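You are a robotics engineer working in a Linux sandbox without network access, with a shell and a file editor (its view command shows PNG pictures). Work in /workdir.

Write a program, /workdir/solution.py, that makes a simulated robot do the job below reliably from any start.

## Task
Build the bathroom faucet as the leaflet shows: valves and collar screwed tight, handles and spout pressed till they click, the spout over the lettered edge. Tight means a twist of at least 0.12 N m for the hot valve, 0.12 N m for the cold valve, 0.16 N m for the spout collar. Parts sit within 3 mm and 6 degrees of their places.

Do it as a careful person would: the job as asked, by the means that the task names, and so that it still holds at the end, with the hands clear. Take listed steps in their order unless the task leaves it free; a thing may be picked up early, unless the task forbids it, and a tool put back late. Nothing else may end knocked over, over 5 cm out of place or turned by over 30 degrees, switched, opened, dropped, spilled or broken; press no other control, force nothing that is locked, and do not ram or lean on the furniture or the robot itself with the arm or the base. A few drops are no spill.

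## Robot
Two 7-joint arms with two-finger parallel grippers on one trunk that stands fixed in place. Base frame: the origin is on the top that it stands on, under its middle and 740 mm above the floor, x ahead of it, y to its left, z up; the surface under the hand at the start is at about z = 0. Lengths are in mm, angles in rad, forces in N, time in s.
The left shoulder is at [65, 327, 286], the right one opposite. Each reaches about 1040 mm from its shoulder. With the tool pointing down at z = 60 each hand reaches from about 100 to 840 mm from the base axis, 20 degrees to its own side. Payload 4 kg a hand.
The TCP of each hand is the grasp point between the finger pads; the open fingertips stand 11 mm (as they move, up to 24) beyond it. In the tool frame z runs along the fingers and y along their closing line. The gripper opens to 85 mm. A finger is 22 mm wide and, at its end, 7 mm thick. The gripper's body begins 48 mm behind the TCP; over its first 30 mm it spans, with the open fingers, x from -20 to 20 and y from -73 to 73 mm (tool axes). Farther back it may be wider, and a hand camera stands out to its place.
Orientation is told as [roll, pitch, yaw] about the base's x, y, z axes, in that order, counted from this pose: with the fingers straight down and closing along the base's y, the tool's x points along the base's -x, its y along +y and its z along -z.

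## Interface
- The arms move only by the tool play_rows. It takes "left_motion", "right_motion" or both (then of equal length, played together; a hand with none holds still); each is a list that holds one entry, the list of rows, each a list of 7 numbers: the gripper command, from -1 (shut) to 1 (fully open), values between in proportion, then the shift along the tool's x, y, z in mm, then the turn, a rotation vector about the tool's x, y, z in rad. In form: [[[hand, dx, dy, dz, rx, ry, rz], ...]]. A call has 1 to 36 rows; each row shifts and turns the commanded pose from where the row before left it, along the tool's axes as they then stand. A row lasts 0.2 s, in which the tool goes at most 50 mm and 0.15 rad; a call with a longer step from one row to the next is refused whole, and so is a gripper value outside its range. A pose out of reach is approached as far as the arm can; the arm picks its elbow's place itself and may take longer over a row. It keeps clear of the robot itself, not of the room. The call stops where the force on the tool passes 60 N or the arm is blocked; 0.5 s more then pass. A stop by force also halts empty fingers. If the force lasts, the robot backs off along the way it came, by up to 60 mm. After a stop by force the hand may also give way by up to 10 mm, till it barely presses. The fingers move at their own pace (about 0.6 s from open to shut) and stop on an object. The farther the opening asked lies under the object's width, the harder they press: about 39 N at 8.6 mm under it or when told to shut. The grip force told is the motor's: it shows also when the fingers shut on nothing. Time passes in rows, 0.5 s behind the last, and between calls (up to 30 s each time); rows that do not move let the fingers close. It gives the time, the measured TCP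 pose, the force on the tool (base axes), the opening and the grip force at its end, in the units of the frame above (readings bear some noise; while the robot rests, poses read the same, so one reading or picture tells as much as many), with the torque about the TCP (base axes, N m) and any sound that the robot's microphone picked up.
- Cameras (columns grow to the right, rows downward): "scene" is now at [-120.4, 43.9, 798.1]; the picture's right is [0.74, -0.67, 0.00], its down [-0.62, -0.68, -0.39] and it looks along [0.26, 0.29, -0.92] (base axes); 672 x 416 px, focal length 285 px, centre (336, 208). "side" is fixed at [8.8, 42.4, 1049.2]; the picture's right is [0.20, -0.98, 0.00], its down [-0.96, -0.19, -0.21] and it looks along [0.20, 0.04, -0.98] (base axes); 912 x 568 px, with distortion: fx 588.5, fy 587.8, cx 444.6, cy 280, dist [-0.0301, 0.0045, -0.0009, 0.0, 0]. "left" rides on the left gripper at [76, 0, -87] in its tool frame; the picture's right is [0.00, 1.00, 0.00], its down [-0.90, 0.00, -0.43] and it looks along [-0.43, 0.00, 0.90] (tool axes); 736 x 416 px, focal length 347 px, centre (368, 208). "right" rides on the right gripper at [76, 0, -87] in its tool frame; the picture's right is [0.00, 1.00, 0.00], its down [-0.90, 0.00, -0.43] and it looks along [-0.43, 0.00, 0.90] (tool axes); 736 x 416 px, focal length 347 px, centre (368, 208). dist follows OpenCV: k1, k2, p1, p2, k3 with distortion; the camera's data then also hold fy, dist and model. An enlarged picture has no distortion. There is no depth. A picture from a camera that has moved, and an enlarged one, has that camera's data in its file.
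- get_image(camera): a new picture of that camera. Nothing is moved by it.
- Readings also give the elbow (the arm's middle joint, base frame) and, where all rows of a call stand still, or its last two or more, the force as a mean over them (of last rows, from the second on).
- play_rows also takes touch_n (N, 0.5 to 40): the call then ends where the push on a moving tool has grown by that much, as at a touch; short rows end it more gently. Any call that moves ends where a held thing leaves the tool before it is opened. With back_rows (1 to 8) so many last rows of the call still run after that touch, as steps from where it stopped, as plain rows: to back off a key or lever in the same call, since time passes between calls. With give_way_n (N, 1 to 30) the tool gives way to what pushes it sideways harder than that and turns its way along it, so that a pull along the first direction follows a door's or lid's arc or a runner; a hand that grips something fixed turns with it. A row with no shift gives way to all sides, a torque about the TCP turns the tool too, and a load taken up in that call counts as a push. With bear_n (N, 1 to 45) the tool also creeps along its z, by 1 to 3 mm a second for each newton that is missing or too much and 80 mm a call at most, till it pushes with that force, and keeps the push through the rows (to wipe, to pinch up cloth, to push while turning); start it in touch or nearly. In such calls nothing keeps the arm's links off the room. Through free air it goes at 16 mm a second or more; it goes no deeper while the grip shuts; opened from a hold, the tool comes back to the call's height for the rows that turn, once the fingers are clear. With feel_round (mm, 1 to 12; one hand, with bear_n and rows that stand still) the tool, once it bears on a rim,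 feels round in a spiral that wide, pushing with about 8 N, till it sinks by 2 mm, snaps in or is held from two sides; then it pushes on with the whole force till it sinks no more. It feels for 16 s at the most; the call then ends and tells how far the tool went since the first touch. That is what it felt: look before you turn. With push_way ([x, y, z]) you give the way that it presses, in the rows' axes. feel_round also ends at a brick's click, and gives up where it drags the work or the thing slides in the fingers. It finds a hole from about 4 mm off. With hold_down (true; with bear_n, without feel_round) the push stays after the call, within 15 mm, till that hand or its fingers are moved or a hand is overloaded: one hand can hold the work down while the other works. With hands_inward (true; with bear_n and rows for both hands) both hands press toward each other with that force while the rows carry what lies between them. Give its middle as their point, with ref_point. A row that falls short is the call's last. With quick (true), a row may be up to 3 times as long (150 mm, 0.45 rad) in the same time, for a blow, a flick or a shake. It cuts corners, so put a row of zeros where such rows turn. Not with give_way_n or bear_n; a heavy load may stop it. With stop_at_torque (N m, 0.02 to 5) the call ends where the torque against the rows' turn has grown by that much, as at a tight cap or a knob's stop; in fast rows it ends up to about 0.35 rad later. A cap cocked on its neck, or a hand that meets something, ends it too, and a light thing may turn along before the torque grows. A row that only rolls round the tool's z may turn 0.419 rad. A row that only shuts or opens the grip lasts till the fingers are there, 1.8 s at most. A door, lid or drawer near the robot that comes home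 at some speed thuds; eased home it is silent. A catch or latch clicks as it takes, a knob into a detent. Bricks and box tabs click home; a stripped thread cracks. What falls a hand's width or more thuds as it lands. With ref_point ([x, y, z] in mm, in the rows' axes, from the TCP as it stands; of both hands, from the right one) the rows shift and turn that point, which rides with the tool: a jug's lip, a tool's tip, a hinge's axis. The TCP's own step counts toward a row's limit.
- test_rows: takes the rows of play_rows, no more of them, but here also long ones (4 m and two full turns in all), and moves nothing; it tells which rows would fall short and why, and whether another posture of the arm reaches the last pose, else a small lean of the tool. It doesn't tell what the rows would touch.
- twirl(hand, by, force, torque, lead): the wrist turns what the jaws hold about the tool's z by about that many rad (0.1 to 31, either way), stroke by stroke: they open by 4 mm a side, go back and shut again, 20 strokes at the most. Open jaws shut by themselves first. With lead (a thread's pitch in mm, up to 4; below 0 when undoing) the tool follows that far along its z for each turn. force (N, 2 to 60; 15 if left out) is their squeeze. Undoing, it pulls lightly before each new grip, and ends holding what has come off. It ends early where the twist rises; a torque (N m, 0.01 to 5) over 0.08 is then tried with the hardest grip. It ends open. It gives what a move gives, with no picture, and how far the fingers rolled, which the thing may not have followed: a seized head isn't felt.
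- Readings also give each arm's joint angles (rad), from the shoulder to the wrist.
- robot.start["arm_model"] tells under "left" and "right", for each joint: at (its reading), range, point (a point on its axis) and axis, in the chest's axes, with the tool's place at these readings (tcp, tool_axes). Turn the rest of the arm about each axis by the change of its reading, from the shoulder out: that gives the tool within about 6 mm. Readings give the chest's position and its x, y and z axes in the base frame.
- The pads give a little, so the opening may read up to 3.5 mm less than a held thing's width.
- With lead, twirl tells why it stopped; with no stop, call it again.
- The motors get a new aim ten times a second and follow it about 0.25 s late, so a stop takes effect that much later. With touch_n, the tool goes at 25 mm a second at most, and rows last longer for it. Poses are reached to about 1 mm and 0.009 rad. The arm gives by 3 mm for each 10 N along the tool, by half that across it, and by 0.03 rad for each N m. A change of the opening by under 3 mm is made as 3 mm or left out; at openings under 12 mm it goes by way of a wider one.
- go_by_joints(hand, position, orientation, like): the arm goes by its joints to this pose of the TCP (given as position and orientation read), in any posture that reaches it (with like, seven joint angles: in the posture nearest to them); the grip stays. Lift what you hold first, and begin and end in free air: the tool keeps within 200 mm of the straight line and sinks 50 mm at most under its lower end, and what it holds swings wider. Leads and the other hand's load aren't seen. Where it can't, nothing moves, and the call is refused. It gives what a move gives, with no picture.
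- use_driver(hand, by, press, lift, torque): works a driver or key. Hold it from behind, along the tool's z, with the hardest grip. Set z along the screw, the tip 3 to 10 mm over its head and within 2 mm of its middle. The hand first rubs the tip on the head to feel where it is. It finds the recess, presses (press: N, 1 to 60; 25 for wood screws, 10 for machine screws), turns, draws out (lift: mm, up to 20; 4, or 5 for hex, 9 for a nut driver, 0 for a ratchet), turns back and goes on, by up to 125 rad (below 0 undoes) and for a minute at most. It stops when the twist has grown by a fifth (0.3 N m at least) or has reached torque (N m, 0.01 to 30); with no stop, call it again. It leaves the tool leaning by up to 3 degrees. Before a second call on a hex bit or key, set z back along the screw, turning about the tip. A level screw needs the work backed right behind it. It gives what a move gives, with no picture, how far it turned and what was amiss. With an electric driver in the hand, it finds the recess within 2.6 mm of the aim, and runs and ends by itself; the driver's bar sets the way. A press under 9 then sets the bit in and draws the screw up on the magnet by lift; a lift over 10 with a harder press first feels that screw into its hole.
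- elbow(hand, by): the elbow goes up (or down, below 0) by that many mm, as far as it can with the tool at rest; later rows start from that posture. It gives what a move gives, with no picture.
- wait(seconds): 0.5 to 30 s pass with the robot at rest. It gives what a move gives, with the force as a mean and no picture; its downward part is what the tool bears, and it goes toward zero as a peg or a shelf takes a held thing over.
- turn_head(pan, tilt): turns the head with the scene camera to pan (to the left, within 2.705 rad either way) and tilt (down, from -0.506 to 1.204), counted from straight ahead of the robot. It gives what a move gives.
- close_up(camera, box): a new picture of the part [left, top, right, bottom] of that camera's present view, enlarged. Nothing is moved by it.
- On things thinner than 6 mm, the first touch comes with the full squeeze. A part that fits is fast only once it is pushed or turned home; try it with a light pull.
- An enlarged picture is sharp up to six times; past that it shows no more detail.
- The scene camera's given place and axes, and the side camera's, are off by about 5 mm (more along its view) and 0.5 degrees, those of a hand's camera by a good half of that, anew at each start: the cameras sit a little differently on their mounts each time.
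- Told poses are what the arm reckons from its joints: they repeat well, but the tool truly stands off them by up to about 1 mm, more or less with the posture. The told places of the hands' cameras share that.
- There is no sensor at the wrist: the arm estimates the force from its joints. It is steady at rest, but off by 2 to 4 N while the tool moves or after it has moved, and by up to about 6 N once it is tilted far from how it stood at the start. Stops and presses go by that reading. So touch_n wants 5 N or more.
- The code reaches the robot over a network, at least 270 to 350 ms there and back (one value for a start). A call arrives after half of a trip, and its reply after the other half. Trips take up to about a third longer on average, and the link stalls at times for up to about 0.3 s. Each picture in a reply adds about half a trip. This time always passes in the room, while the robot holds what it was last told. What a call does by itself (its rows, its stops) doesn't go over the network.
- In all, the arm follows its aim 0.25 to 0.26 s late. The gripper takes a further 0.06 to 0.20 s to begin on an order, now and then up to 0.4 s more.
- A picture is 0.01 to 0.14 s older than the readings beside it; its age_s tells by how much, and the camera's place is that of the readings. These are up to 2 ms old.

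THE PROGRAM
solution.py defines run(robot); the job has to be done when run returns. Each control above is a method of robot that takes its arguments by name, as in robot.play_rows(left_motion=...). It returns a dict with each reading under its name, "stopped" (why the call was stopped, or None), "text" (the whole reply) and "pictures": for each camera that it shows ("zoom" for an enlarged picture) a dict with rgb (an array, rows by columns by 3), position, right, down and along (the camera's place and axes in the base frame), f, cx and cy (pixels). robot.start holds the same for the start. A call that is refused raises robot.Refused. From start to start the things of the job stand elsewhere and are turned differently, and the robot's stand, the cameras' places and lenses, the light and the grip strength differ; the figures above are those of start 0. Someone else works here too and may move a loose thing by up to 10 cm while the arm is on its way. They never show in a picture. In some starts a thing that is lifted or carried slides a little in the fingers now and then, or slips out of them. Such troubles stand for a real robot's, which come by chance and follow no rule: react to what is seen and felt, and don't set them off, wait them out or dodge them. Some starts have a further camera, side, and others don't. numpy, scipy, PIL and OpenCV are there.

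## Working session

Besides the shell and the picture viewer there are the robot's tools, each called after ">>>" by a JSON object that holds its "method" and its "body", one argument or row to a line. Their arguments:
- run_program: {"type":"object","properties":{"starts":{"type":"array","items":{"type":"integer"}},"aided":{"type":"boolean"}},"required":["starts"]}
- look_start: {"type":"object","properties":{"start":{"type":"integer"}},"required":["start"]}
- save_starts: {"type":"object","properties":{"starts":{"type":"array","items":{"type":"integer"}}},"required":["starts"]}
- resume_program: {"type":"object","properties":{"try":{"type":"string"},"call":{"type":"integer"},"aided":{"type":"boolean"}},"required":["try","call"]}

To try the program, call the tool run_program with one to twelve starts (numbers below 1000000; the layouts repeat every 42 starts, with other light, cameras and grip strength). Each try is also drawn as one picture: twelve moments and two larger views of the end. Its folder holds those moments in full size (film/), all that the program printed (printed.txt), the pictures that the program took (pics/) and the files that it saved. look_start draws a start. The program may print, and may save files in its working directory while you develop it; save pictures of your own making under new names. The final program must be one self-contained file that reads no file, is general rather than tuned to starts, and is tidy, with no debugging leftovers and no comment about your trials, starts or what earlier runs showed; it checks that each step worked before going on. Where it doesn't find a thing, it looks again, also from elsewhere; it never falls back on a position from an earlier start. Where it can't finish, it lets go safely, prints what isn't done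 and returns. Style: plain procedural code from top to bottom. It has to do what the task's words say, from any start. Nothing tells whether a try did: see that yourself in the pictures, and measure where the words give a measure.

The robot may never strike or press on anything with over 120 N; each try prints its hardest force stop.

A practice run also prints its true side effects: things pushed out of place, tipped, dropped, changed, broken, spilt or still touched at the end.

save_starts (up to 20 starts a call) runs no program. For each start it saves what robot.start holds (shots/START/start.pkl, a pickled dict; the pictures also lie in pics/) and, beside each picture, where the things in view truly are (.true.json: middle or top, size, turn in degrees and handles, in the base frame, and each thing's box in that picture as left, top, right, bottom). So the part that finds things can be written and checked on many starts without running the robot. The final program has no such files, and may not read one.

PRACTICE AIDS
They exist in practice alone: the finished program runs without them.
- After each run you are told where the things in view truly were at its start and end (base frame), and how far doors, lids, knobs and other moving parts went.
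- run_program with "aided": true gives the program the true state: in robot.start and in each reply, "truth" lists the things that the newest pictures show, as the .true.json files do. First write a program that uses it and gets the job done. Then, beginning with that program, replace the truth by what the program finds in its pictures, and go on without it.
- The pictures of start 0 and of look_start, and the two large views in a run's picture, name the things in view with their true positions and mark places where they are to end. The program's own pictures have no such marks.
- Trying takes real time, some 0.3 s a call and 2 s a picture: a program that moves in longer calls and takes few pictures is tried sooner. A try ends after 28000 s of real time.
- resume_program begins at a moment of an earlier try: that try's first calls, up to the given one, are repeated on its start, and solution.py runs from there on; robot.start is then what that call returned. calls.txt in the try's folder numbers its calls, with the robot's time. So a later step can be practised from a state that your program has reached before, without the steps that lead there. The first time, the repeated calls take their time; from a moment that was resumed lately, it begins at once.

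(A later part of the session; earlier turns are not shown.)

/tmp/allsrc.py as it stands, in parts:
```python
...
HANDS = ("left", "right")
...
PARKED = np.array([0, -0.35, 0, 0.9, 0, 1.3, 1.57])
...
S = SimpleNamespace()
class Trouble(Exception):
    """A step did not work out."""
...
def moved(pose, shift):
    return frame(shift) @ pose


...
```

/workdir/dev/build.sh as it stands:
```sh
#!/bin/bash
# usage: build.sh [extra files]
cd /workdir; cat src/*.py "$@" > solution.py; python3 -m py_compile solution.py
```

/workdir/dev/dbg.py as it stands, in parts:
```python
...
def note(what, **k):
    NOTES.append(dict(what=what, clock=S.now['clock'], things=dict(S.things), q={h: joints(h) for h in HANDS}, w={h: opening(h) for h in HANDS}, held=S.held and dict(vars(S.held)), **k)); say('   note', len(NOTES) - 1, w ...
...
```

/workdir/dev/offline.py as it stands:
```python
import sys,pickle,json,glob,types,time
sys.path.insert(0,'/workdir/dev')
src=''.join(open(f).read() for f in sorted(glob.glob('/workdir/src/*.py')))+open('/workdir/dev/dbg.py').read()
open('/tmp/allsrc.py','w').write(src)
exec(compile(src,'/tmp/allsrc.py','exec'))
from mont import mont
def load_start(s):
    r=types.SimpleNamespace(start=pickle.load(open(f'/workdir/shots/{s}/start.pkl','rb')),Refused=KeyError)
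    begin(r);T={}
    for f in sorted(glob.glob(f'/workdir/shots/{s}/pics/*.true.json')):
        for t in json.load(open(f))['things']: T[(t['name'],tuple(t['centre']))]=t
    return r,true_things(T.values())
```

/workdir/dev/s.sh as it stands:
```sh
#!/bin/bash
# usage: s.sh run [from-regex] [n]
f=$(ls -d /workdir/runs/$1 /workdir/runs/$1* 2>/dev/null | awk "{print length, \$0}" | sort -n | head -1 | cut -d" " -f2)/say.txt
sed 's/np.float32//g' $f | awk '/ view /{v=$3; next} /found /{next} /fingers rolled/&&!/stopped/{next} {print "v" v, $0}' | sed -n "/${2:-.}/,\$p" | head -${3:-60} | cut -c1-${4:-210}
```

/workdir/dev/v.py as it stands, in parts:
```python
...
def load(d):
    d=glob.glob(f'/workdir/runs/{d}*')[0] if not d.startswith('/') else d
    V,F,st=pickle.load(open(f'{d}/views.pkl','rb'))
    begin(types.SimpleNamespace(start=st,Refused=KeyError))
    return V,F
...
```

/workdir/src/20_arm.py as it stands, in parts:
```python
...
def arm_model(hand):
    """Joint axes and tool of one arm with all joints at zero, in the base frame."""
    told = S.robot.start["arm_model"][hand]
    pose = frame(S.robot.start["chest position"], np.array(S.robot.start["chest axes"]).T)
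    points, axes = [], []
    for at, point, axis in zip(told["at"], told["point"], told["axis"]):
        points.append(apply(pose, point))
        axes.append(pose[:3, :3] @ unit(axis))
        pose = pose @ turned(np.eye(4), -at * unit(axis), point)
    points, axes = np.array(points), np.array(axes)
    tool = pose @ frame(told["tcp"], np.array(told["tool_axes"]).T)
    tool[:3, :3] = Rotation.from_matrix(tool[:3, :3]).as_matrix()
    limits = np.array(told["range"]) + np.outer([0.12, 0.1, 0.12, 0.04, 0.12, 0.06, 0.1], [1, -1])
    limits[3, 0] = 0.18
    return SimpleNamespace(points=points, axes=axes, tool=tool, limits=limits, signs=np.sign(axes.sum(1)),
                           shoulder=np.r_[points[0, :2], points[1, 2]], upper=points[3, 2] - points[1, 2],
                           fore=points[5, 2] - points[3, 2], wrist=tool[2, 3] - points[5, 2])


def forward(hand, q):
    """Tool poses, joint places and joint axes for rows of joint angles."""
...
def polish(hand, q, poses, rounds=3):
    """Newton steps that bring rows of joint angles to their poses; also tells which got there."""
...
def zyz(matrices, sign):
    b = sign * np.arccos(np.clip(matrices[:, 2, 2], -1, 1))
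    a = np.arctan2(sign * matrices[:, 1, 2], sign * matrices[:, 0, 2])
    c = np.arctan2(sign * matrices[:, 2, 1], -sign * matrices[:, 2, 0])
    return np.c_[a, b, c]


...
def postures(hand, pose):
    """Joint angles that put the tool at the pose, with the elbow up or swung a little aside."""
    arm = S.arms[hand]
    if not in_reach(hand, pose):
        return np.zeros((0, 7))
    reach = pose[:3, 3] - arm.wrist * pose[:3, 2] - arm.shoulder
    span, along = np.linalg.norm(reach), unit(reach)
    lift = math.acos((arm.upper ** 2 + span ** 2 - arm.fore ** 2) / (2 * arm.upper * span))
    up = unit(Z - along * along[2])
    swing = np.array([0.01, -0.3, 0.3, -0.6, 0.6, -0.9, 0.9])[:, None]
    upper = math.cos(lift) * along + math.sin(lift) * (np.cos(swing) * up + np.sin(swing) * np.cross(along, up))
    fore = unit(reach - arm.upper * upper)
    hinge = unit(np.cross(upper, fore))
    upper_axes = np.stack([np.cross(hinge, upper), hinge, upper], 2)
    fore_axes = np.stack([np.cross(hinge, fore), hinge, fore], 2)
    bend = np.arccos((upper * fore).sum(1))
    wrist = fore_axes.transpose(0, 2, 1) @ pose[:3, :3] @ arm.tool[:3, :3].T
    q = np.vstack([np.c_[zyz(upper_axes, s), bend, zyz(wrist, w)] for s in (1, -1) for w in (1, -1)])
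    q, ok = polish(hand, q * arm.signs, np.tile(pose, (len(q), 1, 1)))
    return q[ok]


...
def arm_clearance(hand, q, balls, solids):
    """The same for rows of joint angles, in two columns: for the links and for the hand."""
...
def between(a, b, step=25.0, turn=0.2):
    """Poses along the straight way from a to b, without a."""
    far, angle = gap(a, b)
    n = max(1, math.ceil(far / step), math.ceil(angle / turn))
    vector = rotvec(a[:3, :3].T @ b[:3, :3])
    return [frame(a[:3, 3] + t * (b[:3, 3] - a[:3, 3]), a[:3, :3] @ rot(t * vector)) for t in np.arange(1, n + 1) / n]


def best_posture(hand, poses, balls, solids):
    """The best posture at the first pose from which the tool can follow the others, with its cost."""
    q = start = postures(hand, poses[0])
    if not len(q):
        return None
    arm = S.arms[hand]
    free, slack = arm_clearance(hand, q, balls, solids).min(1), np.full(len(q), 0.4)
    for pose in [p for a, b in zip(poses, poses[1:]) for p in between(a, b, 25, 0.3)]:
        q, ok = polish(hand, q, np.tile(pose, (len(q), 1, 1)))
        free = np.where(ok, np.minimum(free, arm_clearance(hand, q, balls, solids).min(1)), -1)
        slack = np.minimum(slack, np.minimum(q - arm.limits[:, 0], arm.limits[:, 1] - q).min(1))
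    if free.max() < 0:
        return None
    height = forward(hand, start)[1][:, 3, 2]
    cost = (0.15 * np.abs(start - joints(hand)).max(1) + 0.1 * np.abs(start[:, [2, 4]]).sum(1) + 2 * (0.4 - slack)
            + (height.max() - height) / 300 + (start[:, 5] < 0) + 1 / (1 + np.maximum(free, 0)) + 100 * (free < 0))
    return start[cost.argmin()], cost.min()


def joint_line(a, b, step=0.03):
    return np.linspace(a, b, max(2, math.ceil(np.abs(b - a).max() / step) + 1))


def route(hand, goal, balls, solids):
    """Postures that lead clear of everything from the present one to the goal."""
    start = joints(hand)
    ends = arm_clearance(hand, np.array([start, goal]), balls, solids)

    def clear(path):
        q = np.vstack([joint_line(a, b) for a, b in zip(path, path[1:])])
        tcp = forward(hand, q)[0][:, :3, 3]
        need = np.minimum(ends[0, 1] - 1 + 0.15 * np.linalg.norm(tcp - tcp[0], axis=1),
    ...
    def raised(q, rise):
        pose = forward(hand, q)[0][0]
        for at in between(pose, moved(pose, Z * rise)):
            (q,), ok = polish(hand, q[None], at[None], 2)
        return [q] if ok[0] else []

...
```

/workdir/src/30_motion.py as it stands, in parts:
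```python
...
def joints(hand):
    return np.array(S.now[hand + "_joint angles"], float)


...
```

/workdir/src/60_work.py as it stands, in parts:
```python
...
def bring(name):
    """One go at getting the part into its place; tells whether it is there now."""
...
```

View /workdir/runs/023_start3/film.png

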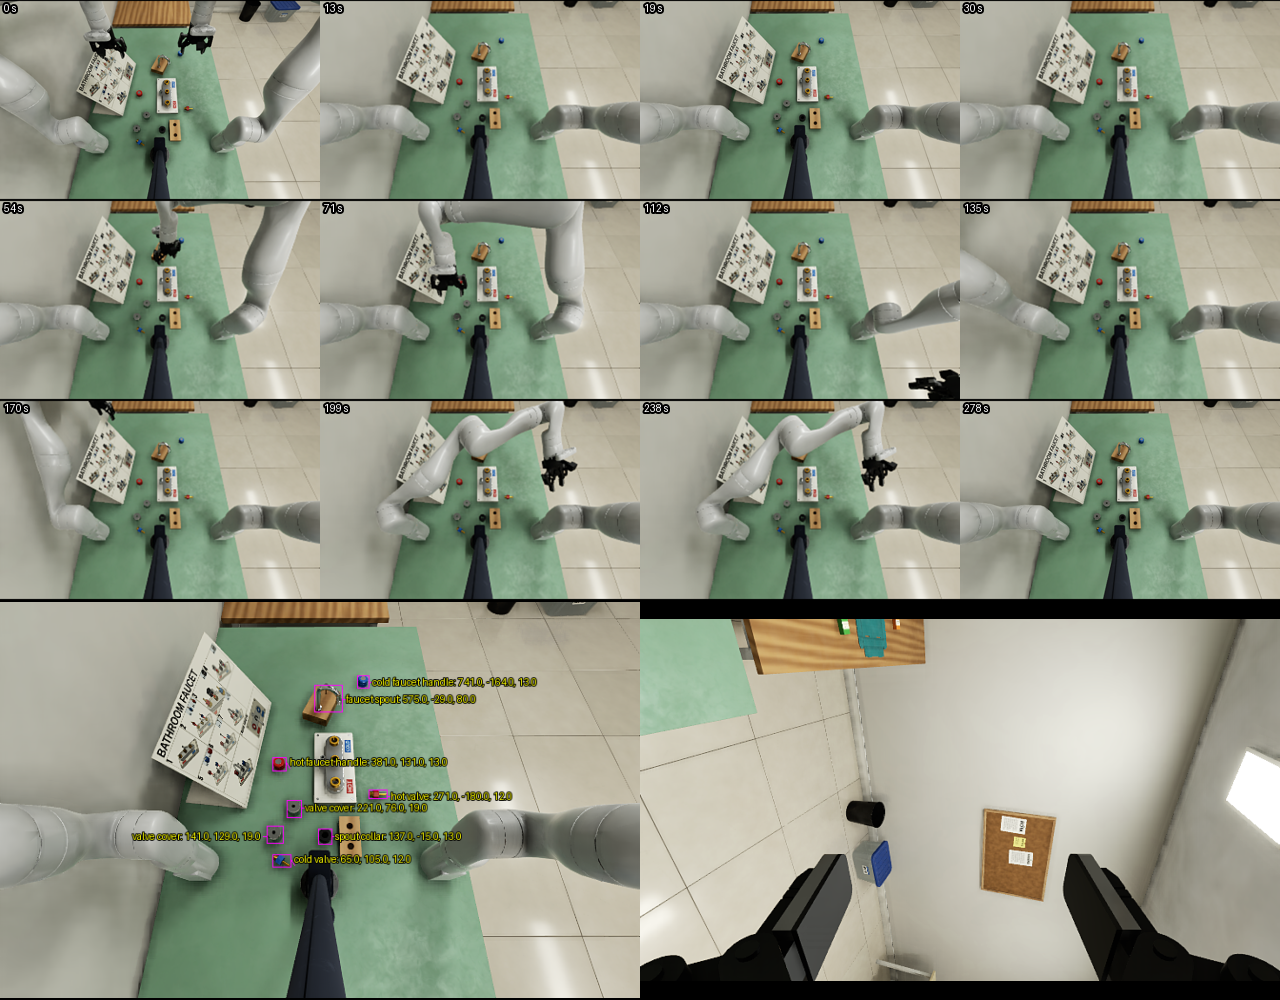

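```bash
cd /workdir/dev; cat v.py; cat > r1.py <<'E'
import sys,glob,pickle
from v import *
for d in sys.argv[1:]:
    d='/workdir/runs/'+d
    V,F,st=pickle.load(open(d+'/views.pkl','rb')); N=pickle.load(open(d+'/notes.pkl','rb'))
    print(d,len(N))
    last=None
    for n in N:
        key=(n['hand'],tuple(n['goal'].round(2)),tuple(n['q'][n['hand']].round(2)))
        if key==last: continue
        last=key
        print(round(n['clock']),n['hand'],'from',n['q'][n['hand']],'to',n['goal'])
E
python3 r1.py 023_start3 023_start18 023_start5 023_start21 023_start4 2>&1 | head -80
```

```text
from offline import *
def load(d):
    d=glob.glob(f'/workdir/runs/{d}*')[0] if not d.startswith('/') else d
    V,F,st=pickle.load(open(f'{d}/views.pkl','rb'))
    begin(types.SimpleNamespace(start=st,Refused=KeyError))
    return V,F
def restore(l):
    rgb=cv2.imdecode(l['jpg'],1)[...,::-1].copy(); p=l['pose']
    v=view_of(dict(position=p[:3,3],right=p[:3,0],down=p[:3,1],along=p[:3,2],f=l['f'],rgb=rgb,cx=l['middle'][0]+.5,cy=l['middle'][1]+.5))
    v.tool=l['tool']; v.hiding=l['hiding']
    S.now=dict(S.now)
    for h in HANDS: S.now[h+'_joint angles']=l['q'][h]; S.now[h+'_gripper_width']=l['w'][h]
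    S.things=dict(l['things']); S.mount=dict(l['mount']); S.toppled=set(l['toppled']); S.table=l['table']
    S.held=l['held'] and SimpleNamespace(**l['held'])
    if l['tool'] is not None: S.aim[l['tag']]=l['tool']
    return v
def draw(im,v,n,pose,col=(255,0,255),cam=None):
    if cam is not None: v=SimpleNamespace(**{**vars(v),'pose':cam})
    P,_=outline(kind_of(n),apply(inverse(pose),v.pose[:3,3])); P=apply(pose,P); P=P[unhidden(P,v.pose[:3,3],solids_of(n,pose))]
    for w in project(v,P):
        if abs(w).max()<5000: cv2.circle(im,(int(w[0]*16),int(w[1]*16)),16,col,-1,cv2.LINE_AA,4)
def save(ims,cols=2,w=None,labels=None,out='/workdir/view/a.png'):
    cv2.imwrite(out,mont([i[...,::-1].copy() for i in ims],cols,w,labels))
if __name__=='__main__':
    V,F=load(sys.argv[1]); ims=[]; ks=[int(k) for k in sys.argv[2].split(',')]
    for k in ks:
        v=restore(V[k]); im=v.rgb.copy(); any_=False
        if 'raw' not in sys.argv:
          for f in F:
            if f['n']==k and f.get('quality',1)>=0: draw(im,v,f['name'],f['pose'],cam=f['cam']); any_=True
          if not any_ and 'plate' in S.things: draw(im,v,'plate',S.things['plate'],(255,255,0))
        ims.append(im)
    save(ims,2 if len(ims)<5 else 3,None if len(ims)<5 else 600,ks)
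/workdir/runs/023_start3 18
71 right from [ 1.01  0.58 -0.09  1.38 -0.34  1.41  2.15] to [ 2.78  0.51 -0.02  1.77  0.56  1.43 -2.52]
71 right from [ 1.01  0.58 -0.09  1.38 -0.34  1.41  2.15] to [ 2.54  0.72 -0.01  1.36  0.4   1.71 -2.63]
71 right from [ 1.01  0.58 -0.09  1.38 -0.34  1.41  2.15] to [ 2.46  0.9   0.37  1.03  0.04  1.93 -2.64]
104 right from [-2.54  0.35  0.93  2.22  0.56  0.96 -2.16] to [-2.68 -0.25  2.03  2.06  0.81  0.88 -1.51]
179 left from [ 1.02  1.1  -0.01  0.56 -0.74  1.52  1.65] to [-1.92 -1.37  2.84  0.3  -2.68 -1.98 -2.8 ]
/workdir/runs/023_start18 6
973 right from [ 0.94  0.95 -0.82  1.24  0.68  1.23 -0.81] to [ 1.8   0.69  0.46  1.71 -0.72  0.71 -1.98]
1006 right from [ 1.8   0.72  0.45  1.64 -0.69  0.74 -2.02] to [ 1.22  0.98 -0.01  0.82 -0.25  1.38 -1.44]
1006 right from [ 1.8   0.72  0.45  1.64 -0.69  0.74 -2.02] to [ 0.65  0.67 -0.02  1.74 -0.1   0.97 -0.33]
1006 right from [ 1.8   0.72  0.45  1.64 -0.69  0.74 -2.02] to [ 0.99  0.47 -0.63  1.7   0.05  0.68  0.55]
1061 right from [ 1.28  0.75 -0.02  1.46 -0.36  0.89 -1.59] to [ 2.63  1.12  1.05  1.85 -0.27  0.42 -1.26]
/workdir/runs/023_start5 2
562 right from [ 1.58  0.81  0.43  1.48 -0.62  0.74 -2.32] to [ 1.14  0.5  -0.64  2.41  0.94  0.67  0.29]
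657 right from [ 1.78  0.76  0.86  2.01 -0.53  1.22 -2.68] to [ 0.53  1.05 -0.01  1.38 -0.85  1.47 -0.61]
/workdir/runs/023_start21 13
387 right from [ 1.03  0.59 -0.53  2.24  1.49  0.75  0.7 ] to [ 0.64  0.9  -0.01  1.39  0.21  1.35  0.3 ]
387 right from [ 1.03  0.59 -0.53  2.24  1.49  0.75  0.7 ] to [ 0.82  0.04 -0.28  2.2   0.07  0.47 -0.11]
387 right from [ 1.03  0.59 -0.53  2.24  1.49  0.75  0.7 ] to [ 0.92  0.69 -0.01  1.2  -0.16  1.66  2.75]
387 right from [ 1.03  0.59 -0.53  2.24  1.49  0.75  0.7 ] to [ 0.79  0.58 -0.02  1.4  -0.3   1.48  2.41]
387 right from [ 1.03  0.59 -0.53  2.24  1.49  0.75  0.7 ] to [ 1.3   0.11 -0.07  2.11  0.54  0.69 -1.23]
387 right from [ 1.03  0.59 -0.53  2.24  1.49  0.75  0.7 ] to [ 0.   -0.35  0.    0.9   0.    1.3   1.57]
387 right from [ 1.03  0.59 -0.53  2.24  1.49  0.75  0.7 ] to [ 0.06  0.6  -0.55  2.44  2.51  0.45  0.73]
387 right from [ 1.03  0.59 -0.53  2.24  1.49  0.75  0.7 ] to [ 0.79  0.58 -0.02  1.4  -0.3   1.48  2.41]
532 left from [-0.12 -0.26  1.71  2.15  0.12  1.38  2.78] to [ 2.38 -0.14 -0.04  2.33  0.54  0.94 -1.69]
532 left from [-0.12 -0.26  1.71  2.15  0.12  1.38  2.78] to [ 1.52 -0.38 -0.37  2.45  0.    0.63 -0.32]
1111 right from [ 1.66  0.74 -0.01  1.5   0.01  0.89 -1.67] to [ 1.27  1.   -0.01  0.78  0.01  1.36 -1.54]
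1111 right from [ 1.66  0.74 -0.01  1.5   0.01  0.89 -1.67] to [ 0.48  0.59 -0.02  1.91  0.02  0.64 -1.55]
/workdir/runs/023_start4 4
77 right from [ 0.5   0.8  -0.04  0.95 -0.35  1.61  2.12] to [ 2.29 -0.16  0.05  2.35  0.19  0.79  2.35]
77 right from [ 0.5   0.8  -0.04  0.95 -0.35  1.61  2.12] to [ 2.26  0.05 -0.19  2.17  0.26  0.91  1.58]
77 right from [ 0.5   0.8  -0.04  0.95 -0.35  1.61  2.12] to [ 2.39  0.24 -0.03  1.94  0.23  1.05  1.12]
77 right from [ 0.5   0.8  -0.04  0.95 -0.35  1.61  2.12] to [ 2.75  0.44  0.64  1.72 -0.09  1.18  1.04]
```

```bash
cd /workdir/dev; sed -n '/ view 48 /,/ view 63 /p' ../runs/023_start18/say.txt | cut -c1-170; python3 v.py 023_start18 49,50,52,54,55,56,57,61,62
```

```text
970    view 48 right
970      found collar 0.65 [201. 231.  51.]
970     track collar [0.77 0.74 0.8  0.71 0.66 0.66] 0.77 [-0.11  0.09 -3.42] [ 0. -0.  0.]
970   seat 0.77 0.87 0.74 [-0.1  0.1 38.6] z[  -2.   -3. 1000.] y-0.00
970   stops 2 13
970 first cover [ 40.8 234.9   0.7] z[   0.    0. 1000.] y0.01 ('right', -0.26, True)
973    note 0 route
973 TROUBLE first cover no free way for the right arm
973 first cover [ 40.8 234.9   0.7] z[   0.    0. 1000.] y0.01 ('right', -0.26, True)
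979    note 1 route
979 TROUBLE first cover no free way for the right arm
979 first cover [ 40.8 234.9   0.7] z[   0.    0. 1000.] y0.01 ('right', -0.26, True)
996    view 49 right
996    view 50 right
996      found first cover 0.83 [ 43. 238.  20.]
996   seen [ 42.7 237.7   0.3] z[   0.    0. 1000.] y0.00 off 3.30 0.00
1006    note 2 route
1006 TROUBLE first cover no free way for the right arm
1006    note 3 route
1006    note 4 route
1026    view 51 right
1026    view 52 right
1039    view 53 scene
1039    view 54 scene
1039      found first cover 0.59 [153. 246.  17.]
1039 first cover [172.  246.3  22.6] z[-954.    9. -300.] y-0.93 None
1057    view 55 right
1057    view 56 right
1057      found first cover 0.73 [102. 220.  17.]
1057 first cover [102.2 219.6  36.6] z[    0.    -0. -1000.] y0.00 ('right', 0.79, False)
1061    note 5 route
1061 TROUBLE first cover no free way for the right arm
1075 first cover [352.8 -65.3  -2.9] z[   3.    3. 1000.] y2.36 ('right', 0.26, True)
1087    view 57 right
1087      found cold handle 0.84 [308.  48.  12.]
1087    view 58 right
1087     track first cover [0.] 0.0 [0. 0. 0.] [0. 0. 0.]
1091    view 59 right
1091    view 60 right
1098    view 61 scene
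1098    view 62 scene
1098      found first cover 0.46 [210. 109.  22.]
1098 first cover [210.2  88.7  19.8] z[ -3. 992. 129.] y0.60 None
1118    view 63 right
```

View /workdir/view/a.png

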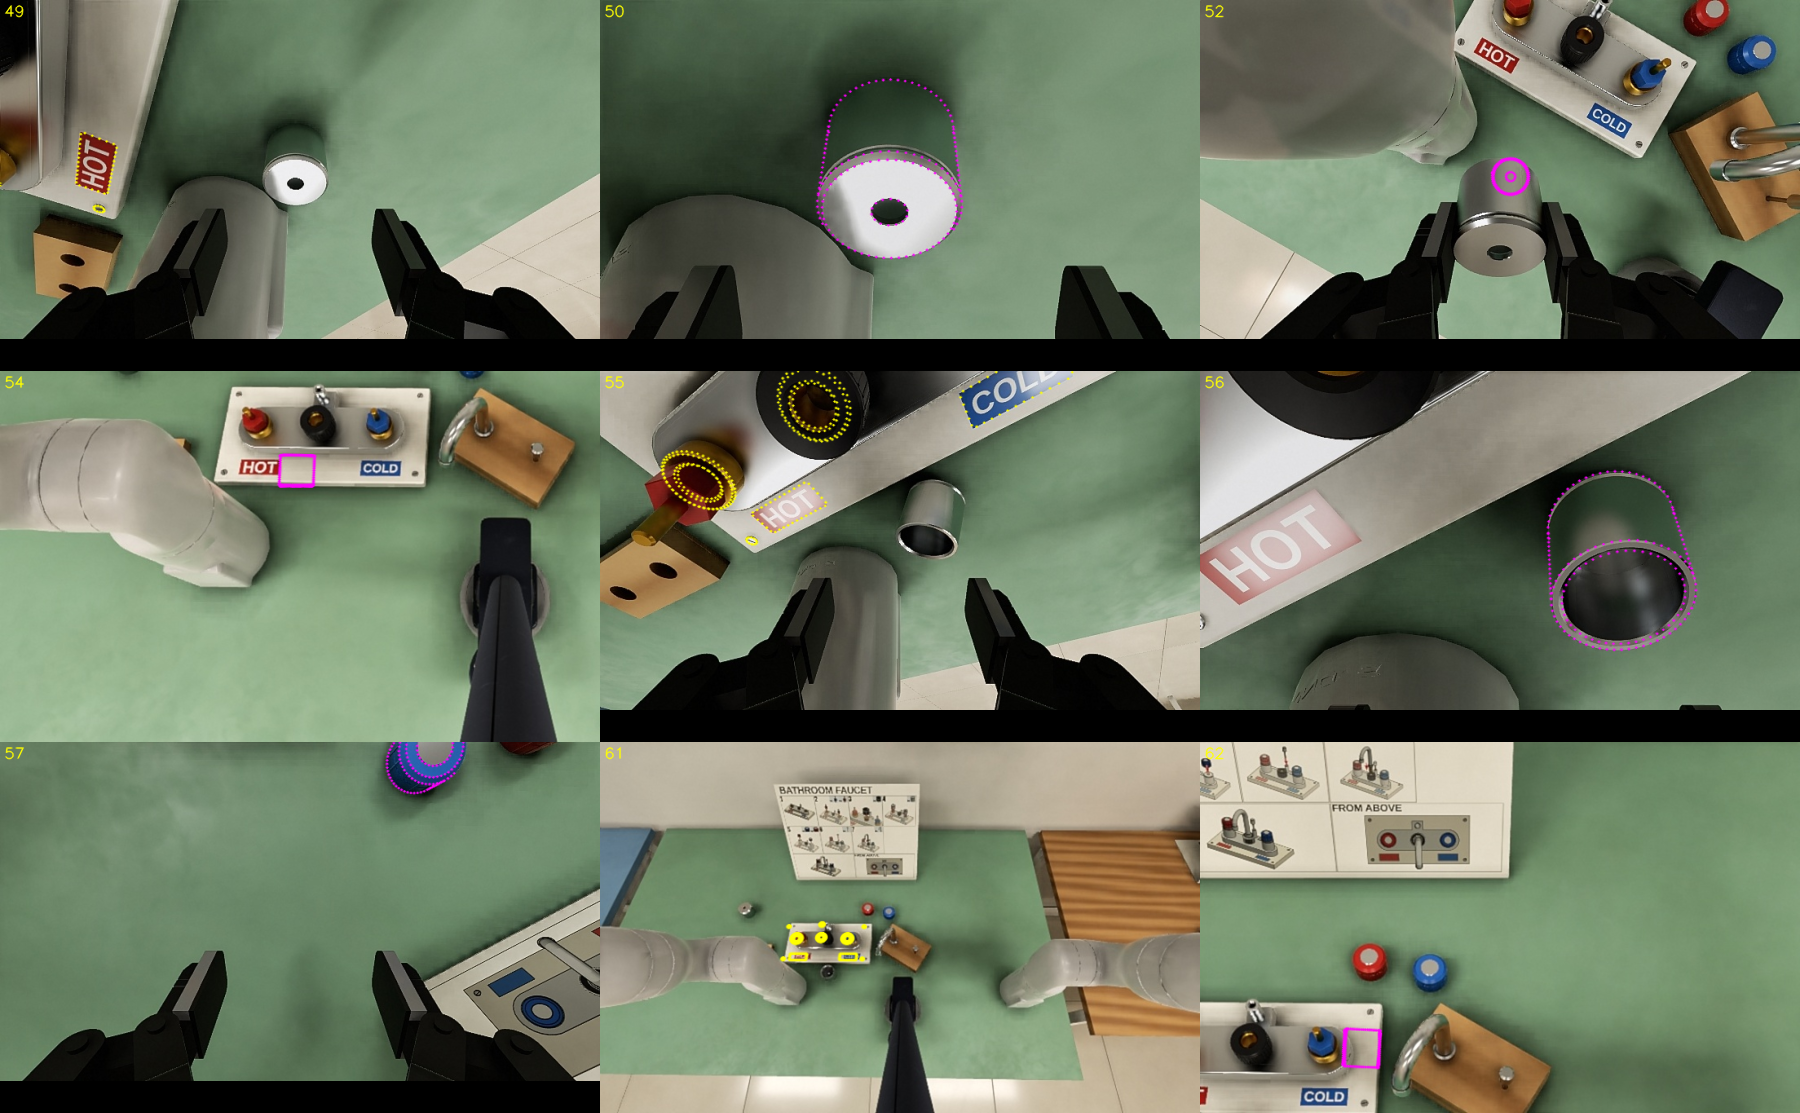

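```bash
cd /workdir; dev/s.sh 023_start4 'second cover' 22 150; echo; dev/s.sh 023_start5 'cold valve .' 40 150; echo; dev/s.sh 023_start12 ' rod ' 16 170
```

```text
v62 909 second cover [ 440.9 -184.6   -0.3] z[   0.    0. 1000.] y-0.00 ('right', 0, True)
v64 915     track second cover [0.16 0.16 0.18 0.18 0.16 0.15] 0.2 [ 1.63 -0.2  -0.61] [0.   0.   0.05]
v68 926 second cover [410.8 -21.2  20.4] z[  -7. 1000.    0.] y1.58 None
v70 945 second cover [365.6 -10.7  32. ] z[  -1.  889. -458.] y-1.21 None
v72 969 second cover [373.9  -3.   24.2] z[-978.    0. -208.] y1.32 None
v74 986 second cover [357.1 -18.1  30.2] z[   1.  993. -120.] y-2.00 None
v76 1002 second cover [364.  -19.1  20. ] z[   1.  988. -157.] y-1.58 None
v78 1016 second cover [374.3  -6.6  20.7] z[-975.   -1. -222.] y0.97 None
v80 1033 second cover [375.4 -26.3  19.6] z[-990.    0. -140.] y1.45 None
v82 1058 second cover [375.8  -5.5  16. ] z[-997.    1.   72.] y-1.78 None
v84 1083 second cover [377.6  -6.9  18.5] z[-997.    1.   80.] y1.83 None
v86 1107 second cover [375.9  -9.   15.4] z[-996.    1.   86.] y2.30 None
v88 1122 second cover [375.9  -6.1  17.4] z[-997.    2.   72.] y2.71 None
v90 1140 second cover [385.1 -22.   19.9] z[  2. 993. 121.] y2.92 None
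v92 1159 second cover [382.4 -10.1  47.6] z[  -2.  878. -479.] y-1.94 None
v94 1192 cpu 87.67

v36 380 cold valve [130.3 283.7  11.9] z[500. 866.   0.] y1.05 None
v38 399 cold valve [144.5 276.7   9.9] z[411. 912.   0.] y1.15 None
v40 412 cold valve [156.1 267.2  11.7] z[337. 942.   0.] y1.23 None
v42 426 cold valve [122.2 263.4  11.5] z[343. 939.   0.] y1.22 None
v44 445 cold valve [124.  268.   11.4] z[422. 907.   0.] y1.14 None
v46 459 cold valve [142.2 271.3  11. ] z[132. 991.   0.] y1.44 None
v48 478 cold valve [124.2 256.6  11.7] z[ 57. 998.   0.] y1.51 None
v50 491 cold valve [144.2 267.6  11.4] z[  14. 1000.    0.] y1.56 None
v52 510 cold valve [159.3 297.8  11.3] z[   3. 1000.    0.] y1.57 None
v54 524 cold valve [153.6 282.8  12. ] z[-91. 996. -23.] y-0.40 None
v56 539 cold valve [177.7 262.1  11.4] z[-136.  991.    0.] y1.71 ('right', -0.26, False)
v58 552   seen [178.  260.5  11.6] z[-135.  991.    0.] y1.71 off 1.60 0.00
v58 562    note 0 route
v58 562 TROUBLE cold valve no free way for the right arm
v58 582 cold valve [122.5 -69.8  12. ] z[   -4. -1000.    -1.] y0.24 ('left', 0.26, False)
v60 598   seen [122.9 -68.4  11.7] z[    1. -1000.     0.] y-1.57 off 1.50 0.00
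v60 628 cold valve [ 112.4 -107.    12. ] z[504. 864.   2.] y2.13 ('right', 0.52, True)
v62 647   seen [ 111.6 -108.7   11.3] z[506. 862.   0.] y1.04 off 1.90 0.00
v62 657    note 1 route
v62 657 TROUBLE cold valve no free way for the right arm
v62 685 cold valve [418.5 -70.4  31.3] z[ 256. -967.    2.] y-1.32 ('right', 0.66, True)
v64 689   seen [440.2 -84.5  11.5] z[-204. -979.    0.] y-1.78 off 21.80 0.46
v64 697 cpu 62.16

v72 1011 rod [314.   -9.2   3.8] z[   0.    0. 1000.] y0.01 ('right', 0, True)
v74 1018   seen [311.7  -9.    4.2] z[   0.    0. 1000.] y0.00 off 2.40 0.00
v75 1034     track rod [0.78 0.81 0.82 0.8  0.68 0.83] 0.83 [-0.8  -0.38 -1.82] [ 0.   -0.03  0.  ]
v76 1034   plate 0.25 [-0.2  -0.22  0.15]
v76 1040   lowered 1.40 [ 0.4 -0.4  1.3]
v77 1043     track rod [0.4  0.73 0.82 0.75 0.29 0.34] 0.82 [-0.11  0.02  2.72] [-0.01  0.01 -0.  ]
v77 1043   seat 0.82 0.34 1.00 [37.9  0.  40.7] z[   9.   14. 1000.] y-0.00
v77 1050 cpu 49.82
```

```bash
cd /workdir; head -5 runs/023_start1/calls.txt | cut -c1-200; for s in 0 1 3 4 5 7 12 18 21 30 33 41; do echo == $s; grep -iE "stop|leant|force" runs/023_start$s/calls.txt | grep -v twirl | grep -v "touch" | cut -c1-220 | head -6; done
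```

```text
1 0.2 s get_image
2 2.2 s close_up
3 8.6 s go_by_joints
4 13.0 s go_by_joints
5 14.4 s turn_head
== 0
== 1
== 3
== 4
== 5
== 7
== 12
== 18
== 21
== 30
== 33
== 41
```

```bash
cd /workdir; dev/s.sh 023_start21 . 100 130 | grep -vE "track|plate |seat |lowered|stopped|screw|stops|press|more"; echo; dev/s.sh 023_start1 . 200 130 | grep -E "TROUBLE|press|more|None|False"
```

```text
v16 58 calibrated left 0.7115916 [-1.47  0.85  5.98] [-3.67 -1.19 -0.47] [251.9 229.8   0. ] z[   0.    0. 1000.] y0.00 [ 0.69 -1.
v17 76 survey [] [-369.53 -700.38  476.25  701.36]
v17 76 hot valve [ 34.9 428.8  10.6] z[-989.  147.    0.] y2.99 ('left', 0.92, True)
v20 90 hot valve [  5.  485.6  11.4] z[-992.  126.    0.] y3.02 ('left', -0.79, True)
v22 102   seen [  5.3 484.8  11.9] z[-991.  132.    0.] y3.01 off 0.70 0.01
v29 172 calibrated right 0.67152166 [ 1.78 -0.13 -2.27] [-3.33 -1.05 -0.95] [251.4 231.    0. ] z[   0.    0. 1000.] y0.00 [-0.64 
v31 347 cold valve [241.   73.5  10.8] z[936. 353.   0.] y0.36 None
v33 363 cold valve [240.7  35.   10.5] z[944. 331.   0.] y0.34 ('right', -0.52, False)
v35 377   seen [240.2  35.5  11.4] z[942. 334.   0.] y0.34 off 0.80 0.00
v35 387    note 0 route
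v35 387 TROUBLE cold valve no free way for the right arm
v35 387    note 1 route
v35 387    note 2 route
v35 387    note 3 route
v35 387    note 4 route
v35 387    note 5 route
v35 387    note 6 route
v35 387 TROUBLE cold valve no free way for the right arm
v35 387    note 7 route
v35 387    note 8 route
v62 532    note 9 route
v62 532    note 10 route
v63 564 TROUBLE cold valve the cold valve is not to be found
v63 580 cold valve [ 448.8 -120.3   11.3] z[-864. -504.    0.] y-2.61 ('left', 0.79, True)
v65 601   seen [ 448.5 -121.3   11.8] z[-862. -507.    0.] y-2.61 off 1.20 0.00
v70 807 collar [338.5 304.9  -0.6] z[   0.    0. 1000.] y-0.00 ('right', 0, True)
v72 816   seen [338.2 304.6   0.3] z[   0.    0. 1000.] y0.00 off 1.00 0.00
v77 1005 first cover [366.5 587.2  -1.1] z[   0.    0. 1000.] y-0.00 ('left', -0.26, True)
v79 1022   seen [367.4 583.8   0.6] z[   0.    0. 1000.] y0.00 off 3.90 0.00
v82 1047 second cover [244.8 611.7   0.7] z[   0.    0. 1000.] y0.00 ('left', 0, True)
v84 1054   seen [244.8 612.1  -0.4] z[   0.    0. 1000.] y0.00 off 1.20 0.00
v87 1080 hot handle [  8.1 198.1  -0.9] z[   0.    0. 1000.] y-0.00 ('right', 0, True)
v89 1101   seen [  7.8 200.1   0.6] z[   0.    0. 1000.] y0.00 off 2.50 0.00
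v89 1111    note 11 route
v89 1111 TROUBLE hot handle no free way for the right arm
v89 1111    note 12 route
v93 1141 hot handle [188.9 298.2  14.5] z[931.   3. 366.] y0.81 None
v95 1160 hot handle [210.7 307.9  29.3] z[-992.   43. -120.] y1.06 None
v97 1186 hot handle [162.6 343.3  25.9] z[    0.    -0. -1000.] y0.00 None
v99 1211 hot handle [141.7 371.5  25.4] z[    0.    -0. -1000.] y0.00 ('left', 0.79, False)
v101 1224   seen [141.7 371.7  25.3] z[    0.    -0. -1000.] y0.00 off 0.10 0.00
v101 1261 hot handle [ 433.8 -114.8   19.2] z[   -1. -1000.     3.] y-1.79 ('right', 0.79, False)
v103 1286   seen [ 434.4 -112.7   19. ] z[    1. -1000.     0.] y-1.57 off 2.20 0.00
v103 1312 hot handle [ 434.1 -129.8    0.6] z[  -2.   -3. 1000.] y1.57 ('right', 0, True)
v105 1323   seen [ 433.7 -129.     1.1] z[   0.    0. 1000.] y0.00 off 1.00 0.00

v15 260 cold valve [163.3 312.1  10.7] z[-428. -904.    0.] y-2.01 None
v17 281 cold valve [134.5 281.9  11.7] z[-436. -900.    0.] y-2.02 None
v59 909     press 14 [ 0.1 -2.2 13.5] [302.6, 155.1, 127.7] stops so far: 1, the hardest at 60 N
v59 912     press 24 [-1.  -2.2 23.5] [302.2, 154.7, 126.7] heard: snap | stops so far: 1, the hardest at 60 N
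v66 960     press 14 [-1.9  1.7 14.5] [301.7, 6.6, 126.3] heard: snap | stops so far: 1, the hardest at 60 N
```

```bash
cd /workdir/dev; python3 v.py 023_start5 6,37,41,51,57,59 raw
```

```text
(no output)
```

View /workdir/view/a.png

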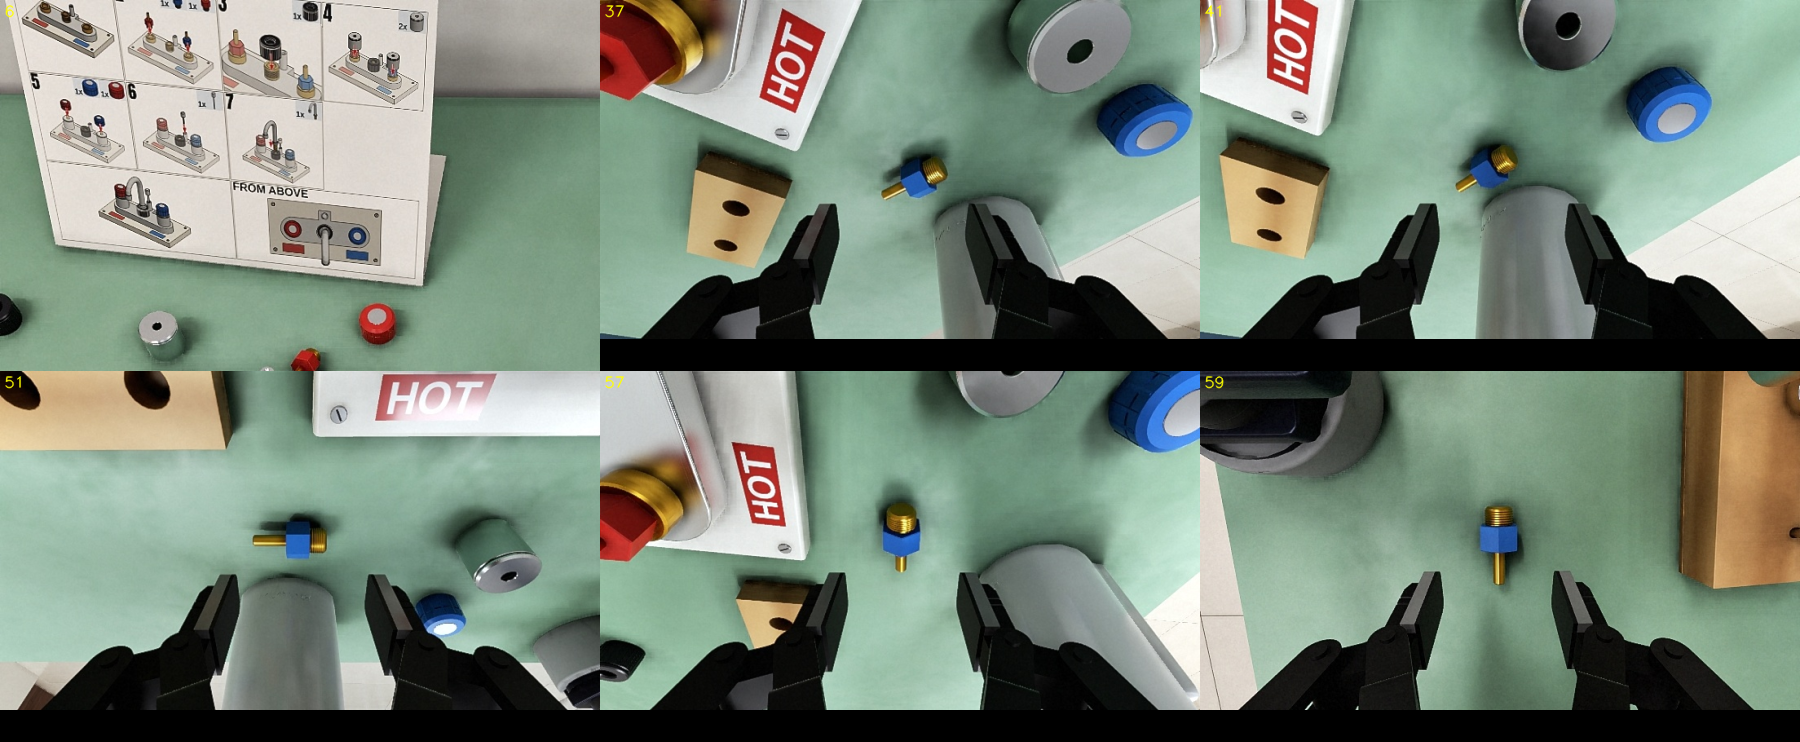

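```bash
cd /workdir
python3 - <<'E'
import re
p='src/20_arm.py'; s=open(p).read()
i=s.index("def route(hand"); 
s=s[:i]+'''def raised(hand, q, shift):
    """The posture reached by shifting the tool, as a list that is empty if there is none."""
    pose = forward(hand, q)[0][0]
    for at in between(pose, moved(pose, shift)):
        (q,), ok = polish(hand, q[None], at[None], 2)
    return [q] if ok[0] else []


def grow(hand, start, goal, clear):
    """Grow trees of free postures from start and goal till they meet; gives the way between them, or None."""
    trees, low, high = ([[start]], [[goal]]), *S.arms[hand].limits.T

    def reach_out(tree, target, most):
        way = min(tree, key=lambda way: np.linalg.norm((way[-1] - target) * (3, 3, 2, 2, 1, 1, 0.5)))
        q = joint_line(way[-1], target)[:most]
        count = np.r_[clear(q), False].argmin()
        tree += [way + [q[k]] for k in range(count - 1, 2, -12)]
        return way + [q[max(count - 1, 0)]], count == len(q)

    for attempt in range(500):
        mine, theirs = trees[attempt % 2], trees[1 - attempt % 2]
        base = mine[S.random.integers(len(mine))][-1]
        targets = raised(hand, base, 50 * (S.random.normal(size=3) + Z)) * (attempt % 6 < 2)
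        wander = (PARKED if attempt % 6 < 4 else base) + S.random.uniform(-1, 1, 7) * (1.6, 0.9, 1, 0.9, 1, 0.9, 2.5)
        out, _ = reach_out(mine, (targets or [np.clip(wander, low, high)])[0], 35)
        back, met = reach_out(theirs, out[-1], None)
        if met:
            return (out + back[-2::-1])[::-1 if attempt % 2 else 1]
    return None


def route(hand, goal, balls, solids):
    """Postures that lead clear of everything from the present one to the goal."""
    start = joints(hand)
    room, ends = arm_clearance(hand, np.array([start, goal]), balls, solids), forward(hand, [start, goal])[0][:, :3, 3]

    def clear(q):
        away = np.linalg.norm(forward(hand, q)[0][:, None, :3, 3] - ends, axis=2)
        need = (room - 1.5 + care * away[..., None]).min(1)
        return (arm_clearance(hand, q, balls, solids) > np.minimum(need, (0, 7 + 45 * care))).all(1)

    def passable(way):
        return all(clear(joint_line(a, b)).all() for a, b in zip(way, way[1:]))

    middles = [[]]
    for rise in (40, 90, 160, 240):
        first, middle, last = (raised(hand, q, Z * rise) for q in (start, (start + goal) / 2, goal))
        middles += [middle, first, last, first + last]
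    for care in (0.15, 0.06, 0.02):
        ways = ([start, *middle, goal] for middle in middles)
        way = next(filter(passable, ways), None) or grow(hand, start, goal, clear)
        if way:
            short = [start]
            while len(way) > 1:
                way = way[next(k for k in range(len(way) - 1, 0, -1) if k == 1 or passable([way[0], way[k]])):]
                short.append(way[0])
            return short[1:]
    note("route", hand=hand, goal=goal, balls=balls, solids=solids)  # DEBUG
    raise Trouble(f"no free way for the {hand} arm")
'''
s=s.replace("    limits[3, 0] = 0.18\n","    limits[[3, 5], 0] = 0.18\n")
s=s.replace("""    q = np.vstack([np.c_[zyz(upper_axes, s), bend, zyz(wrist, w)] for s in (1, -1) for w in (1, -1)])""","""    q = np.vstack([np.c_[zyz(upper_axes, s), bend, zyz(wrist, 1)] for s in (1, -1)])""")
s=s.replace(" + (start[:, 5] < 0) + 1 / (1"," + 1 / (1")
open(p,'w').write(s)
E
cat dev/offline.py; cat > dev/r2.py <<'E'
import sys,glob,pickle,time
from v import *
for d in sys.argv[1:]:
    d='/workdir/runs/'+d
    V,F=load(d); N=pickle.load(open(d+'/notes.pkl','rb'))
    last=None
    for n in N:
        h=n['hand']; key=(h,tuple(n['goal'].round(2)),tuple(n['q'][h].round(2)))
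        if key==last or n['goal'][5]<0: continue
        last=key
        S.now=dict(S.now)
        for k in HANDS: S.now[k+'_joint angles']=n['q'][k]
        t=time.time()
        room=arm_clearance(h,np.array([n['q'][h],n['goal']]),n['balls'],n['solids'])
        try:
            w=route(h,n['goal'],n['balls'],n['solids']); q=np.vstack([joint_line(a,b) for a,b in zip([n['q'][h]]+w,w)])
            r=f"{len(w)} hops len {len(q)} min {arm_clearance(h,q,n['balls'],n['solids']).min(0)}"
        except Trouble as e: r='FAIL'
        print(d[-10:],round(n['clock']),h,room.ravel(),r,f'{time.time()-t:.1f}s')
E
dev/build.sh dev/dbg.py; cd dev; python3 r2.py 023_start3 023_start18 023_start5 023_start21 023_start4
```

```text
import sys,pickle,json,glob,types,time
sys.path.insert(0,'/workdir/dev')
src=''.join(open(f).read() for f in sorted(glob.glob('/workdir/src/*.py')))+open('/workdir/dev/dbg.py').read()
open('/tmp/allsrc.py','w').write(src)
exec(compile(src,'/tmp/allsrc.py','exec'))
from mont import mont
def load_start(s):
    r=types.SimpleNamespace(start=pickle.load(open(f'/workdir/shots/{s}/start.pkl','rb')),Refused=KeyError)
    begin(r);T={}
    for f in sorted(glob.glob(f'/workdir/shots/{s}/pics/*.true.json')):
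        for t in json.load(open(f))['things']: T[(t['name'],tuple(t['centre']))]=t
    return r,true_things(T.values())
023_start3 71 right [34. 38. 34. 38.] 3 hops len 251 min [22.97 15.97] 3.8s
023_start3 71 right [34.   38.   25.06 38.  ] 4 hops len 262 min [14.99 23.54] 3.2s
023_start3 71 right [34.   38.   31.11 38.  ] 4 hops len 252 min [31.07 38.  ] 8.3s
023_start3 104 right [34. 38. 34. 38.] 3 hops len 162 min [18.66 14.2 ] 4.6s
23_start18 973 right [31.28 36.52  5.49 10.42] 2 hops len 52 min [ 0.5  10.42] 0.4s
23_start18 1006 right [13.28 -3.73 31.63 11.22] 3 hops len 152 min [ 2.48 -3.73] 0.7s
23_start18 1006 right [13.28 -3.73 34.   35.  ] 2 hops len 97 min [13.28 -3.73] 0.7s
23_start18 1006 right [13.28 -3.73 34.   13.85] 3 hops len 114 min [13.28 -3.73] 0.6s
23_start18 1061 right [32.55 17.47 13.2  -3.22] 5 hops len 227 min [13.2  -3.22] 6.9s
023_start5 562 right [31.56 17.34 32.32  9.55] 2 hops len 157 min [5.32 9.55] 0.6s
023_start5 657 right [27.83 19.29 29.95 15.4 ] 4 hops len 115 min [ 0.53 14.78] 1.4s
23_start21 387 right [34.    0.93 31.09 38.  ] 3 hops len 59 min [31.09  0.93] 0.5s
23_start21 387 right [34.    0.93 34.   38.  ] 3 hops len 101 min [23.81  0.93] 0.4s
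23_start21 387 right [34.    0.93 34.   38.  ] 3 hops len 73 min [21.62  0.93] 0.5s
23_start21 387 right [34.    0.93 34.   38.  ] 3 hops len 88 min [2.3  0.93] 0.4s
23_start21 387 right [34.    0.93 34.   38.  ] 2 hops len 90 min [19.83  0.93] 0.6s
23_start21 387 right [34.    0.93 34.   38.  ] 2 hops len 60 min [9.97 0.93] 0.2s
23_start21 387 right [34.    0.93 34.   38.  ] 3 hops len 105 min [3.33 0.93] 0.3s
23_start21 387 right [34.    0.93 34.   38.  ] 3 hops len 111 min [30.9   0.93] 0.4s
23_start21 532 left [34.   38.   34.    5.74] 2 hops len 159 min [21.28  5.74] 2.5s
23_start21 532 left [34.   38.   34.    5.76] 2 hops len 150 min [34.    5.76] 0.5s
23_start21 1111 right [17.23 13.46 31.87 10.23] 3 hops len 59 min [14.47 10.23] 2.1s
23_start21 1111 right [17.23 13.46 34.   35.5 ] 3 hops len 180 min [ 0.68 13.46] 4.5s
023_start4 77 right [31.67 38.   34.   38.  ] 3 hops len 90 min [31.67 17.73] 0.3s
023_start4 77 right [31.67 38.   34.   38.  ] 3 hops len 120 min [31.1  17.52] 1.8s
023_start4 77 right [31.67 38.    5.74 37.75] 3 hops len 166 min [ 5.53 17.65] 2.6s
023_start4 77 right [31.67 38.   11.6  31.41] 4 hops len 167 min [11.6  16.79] 2.0s
```

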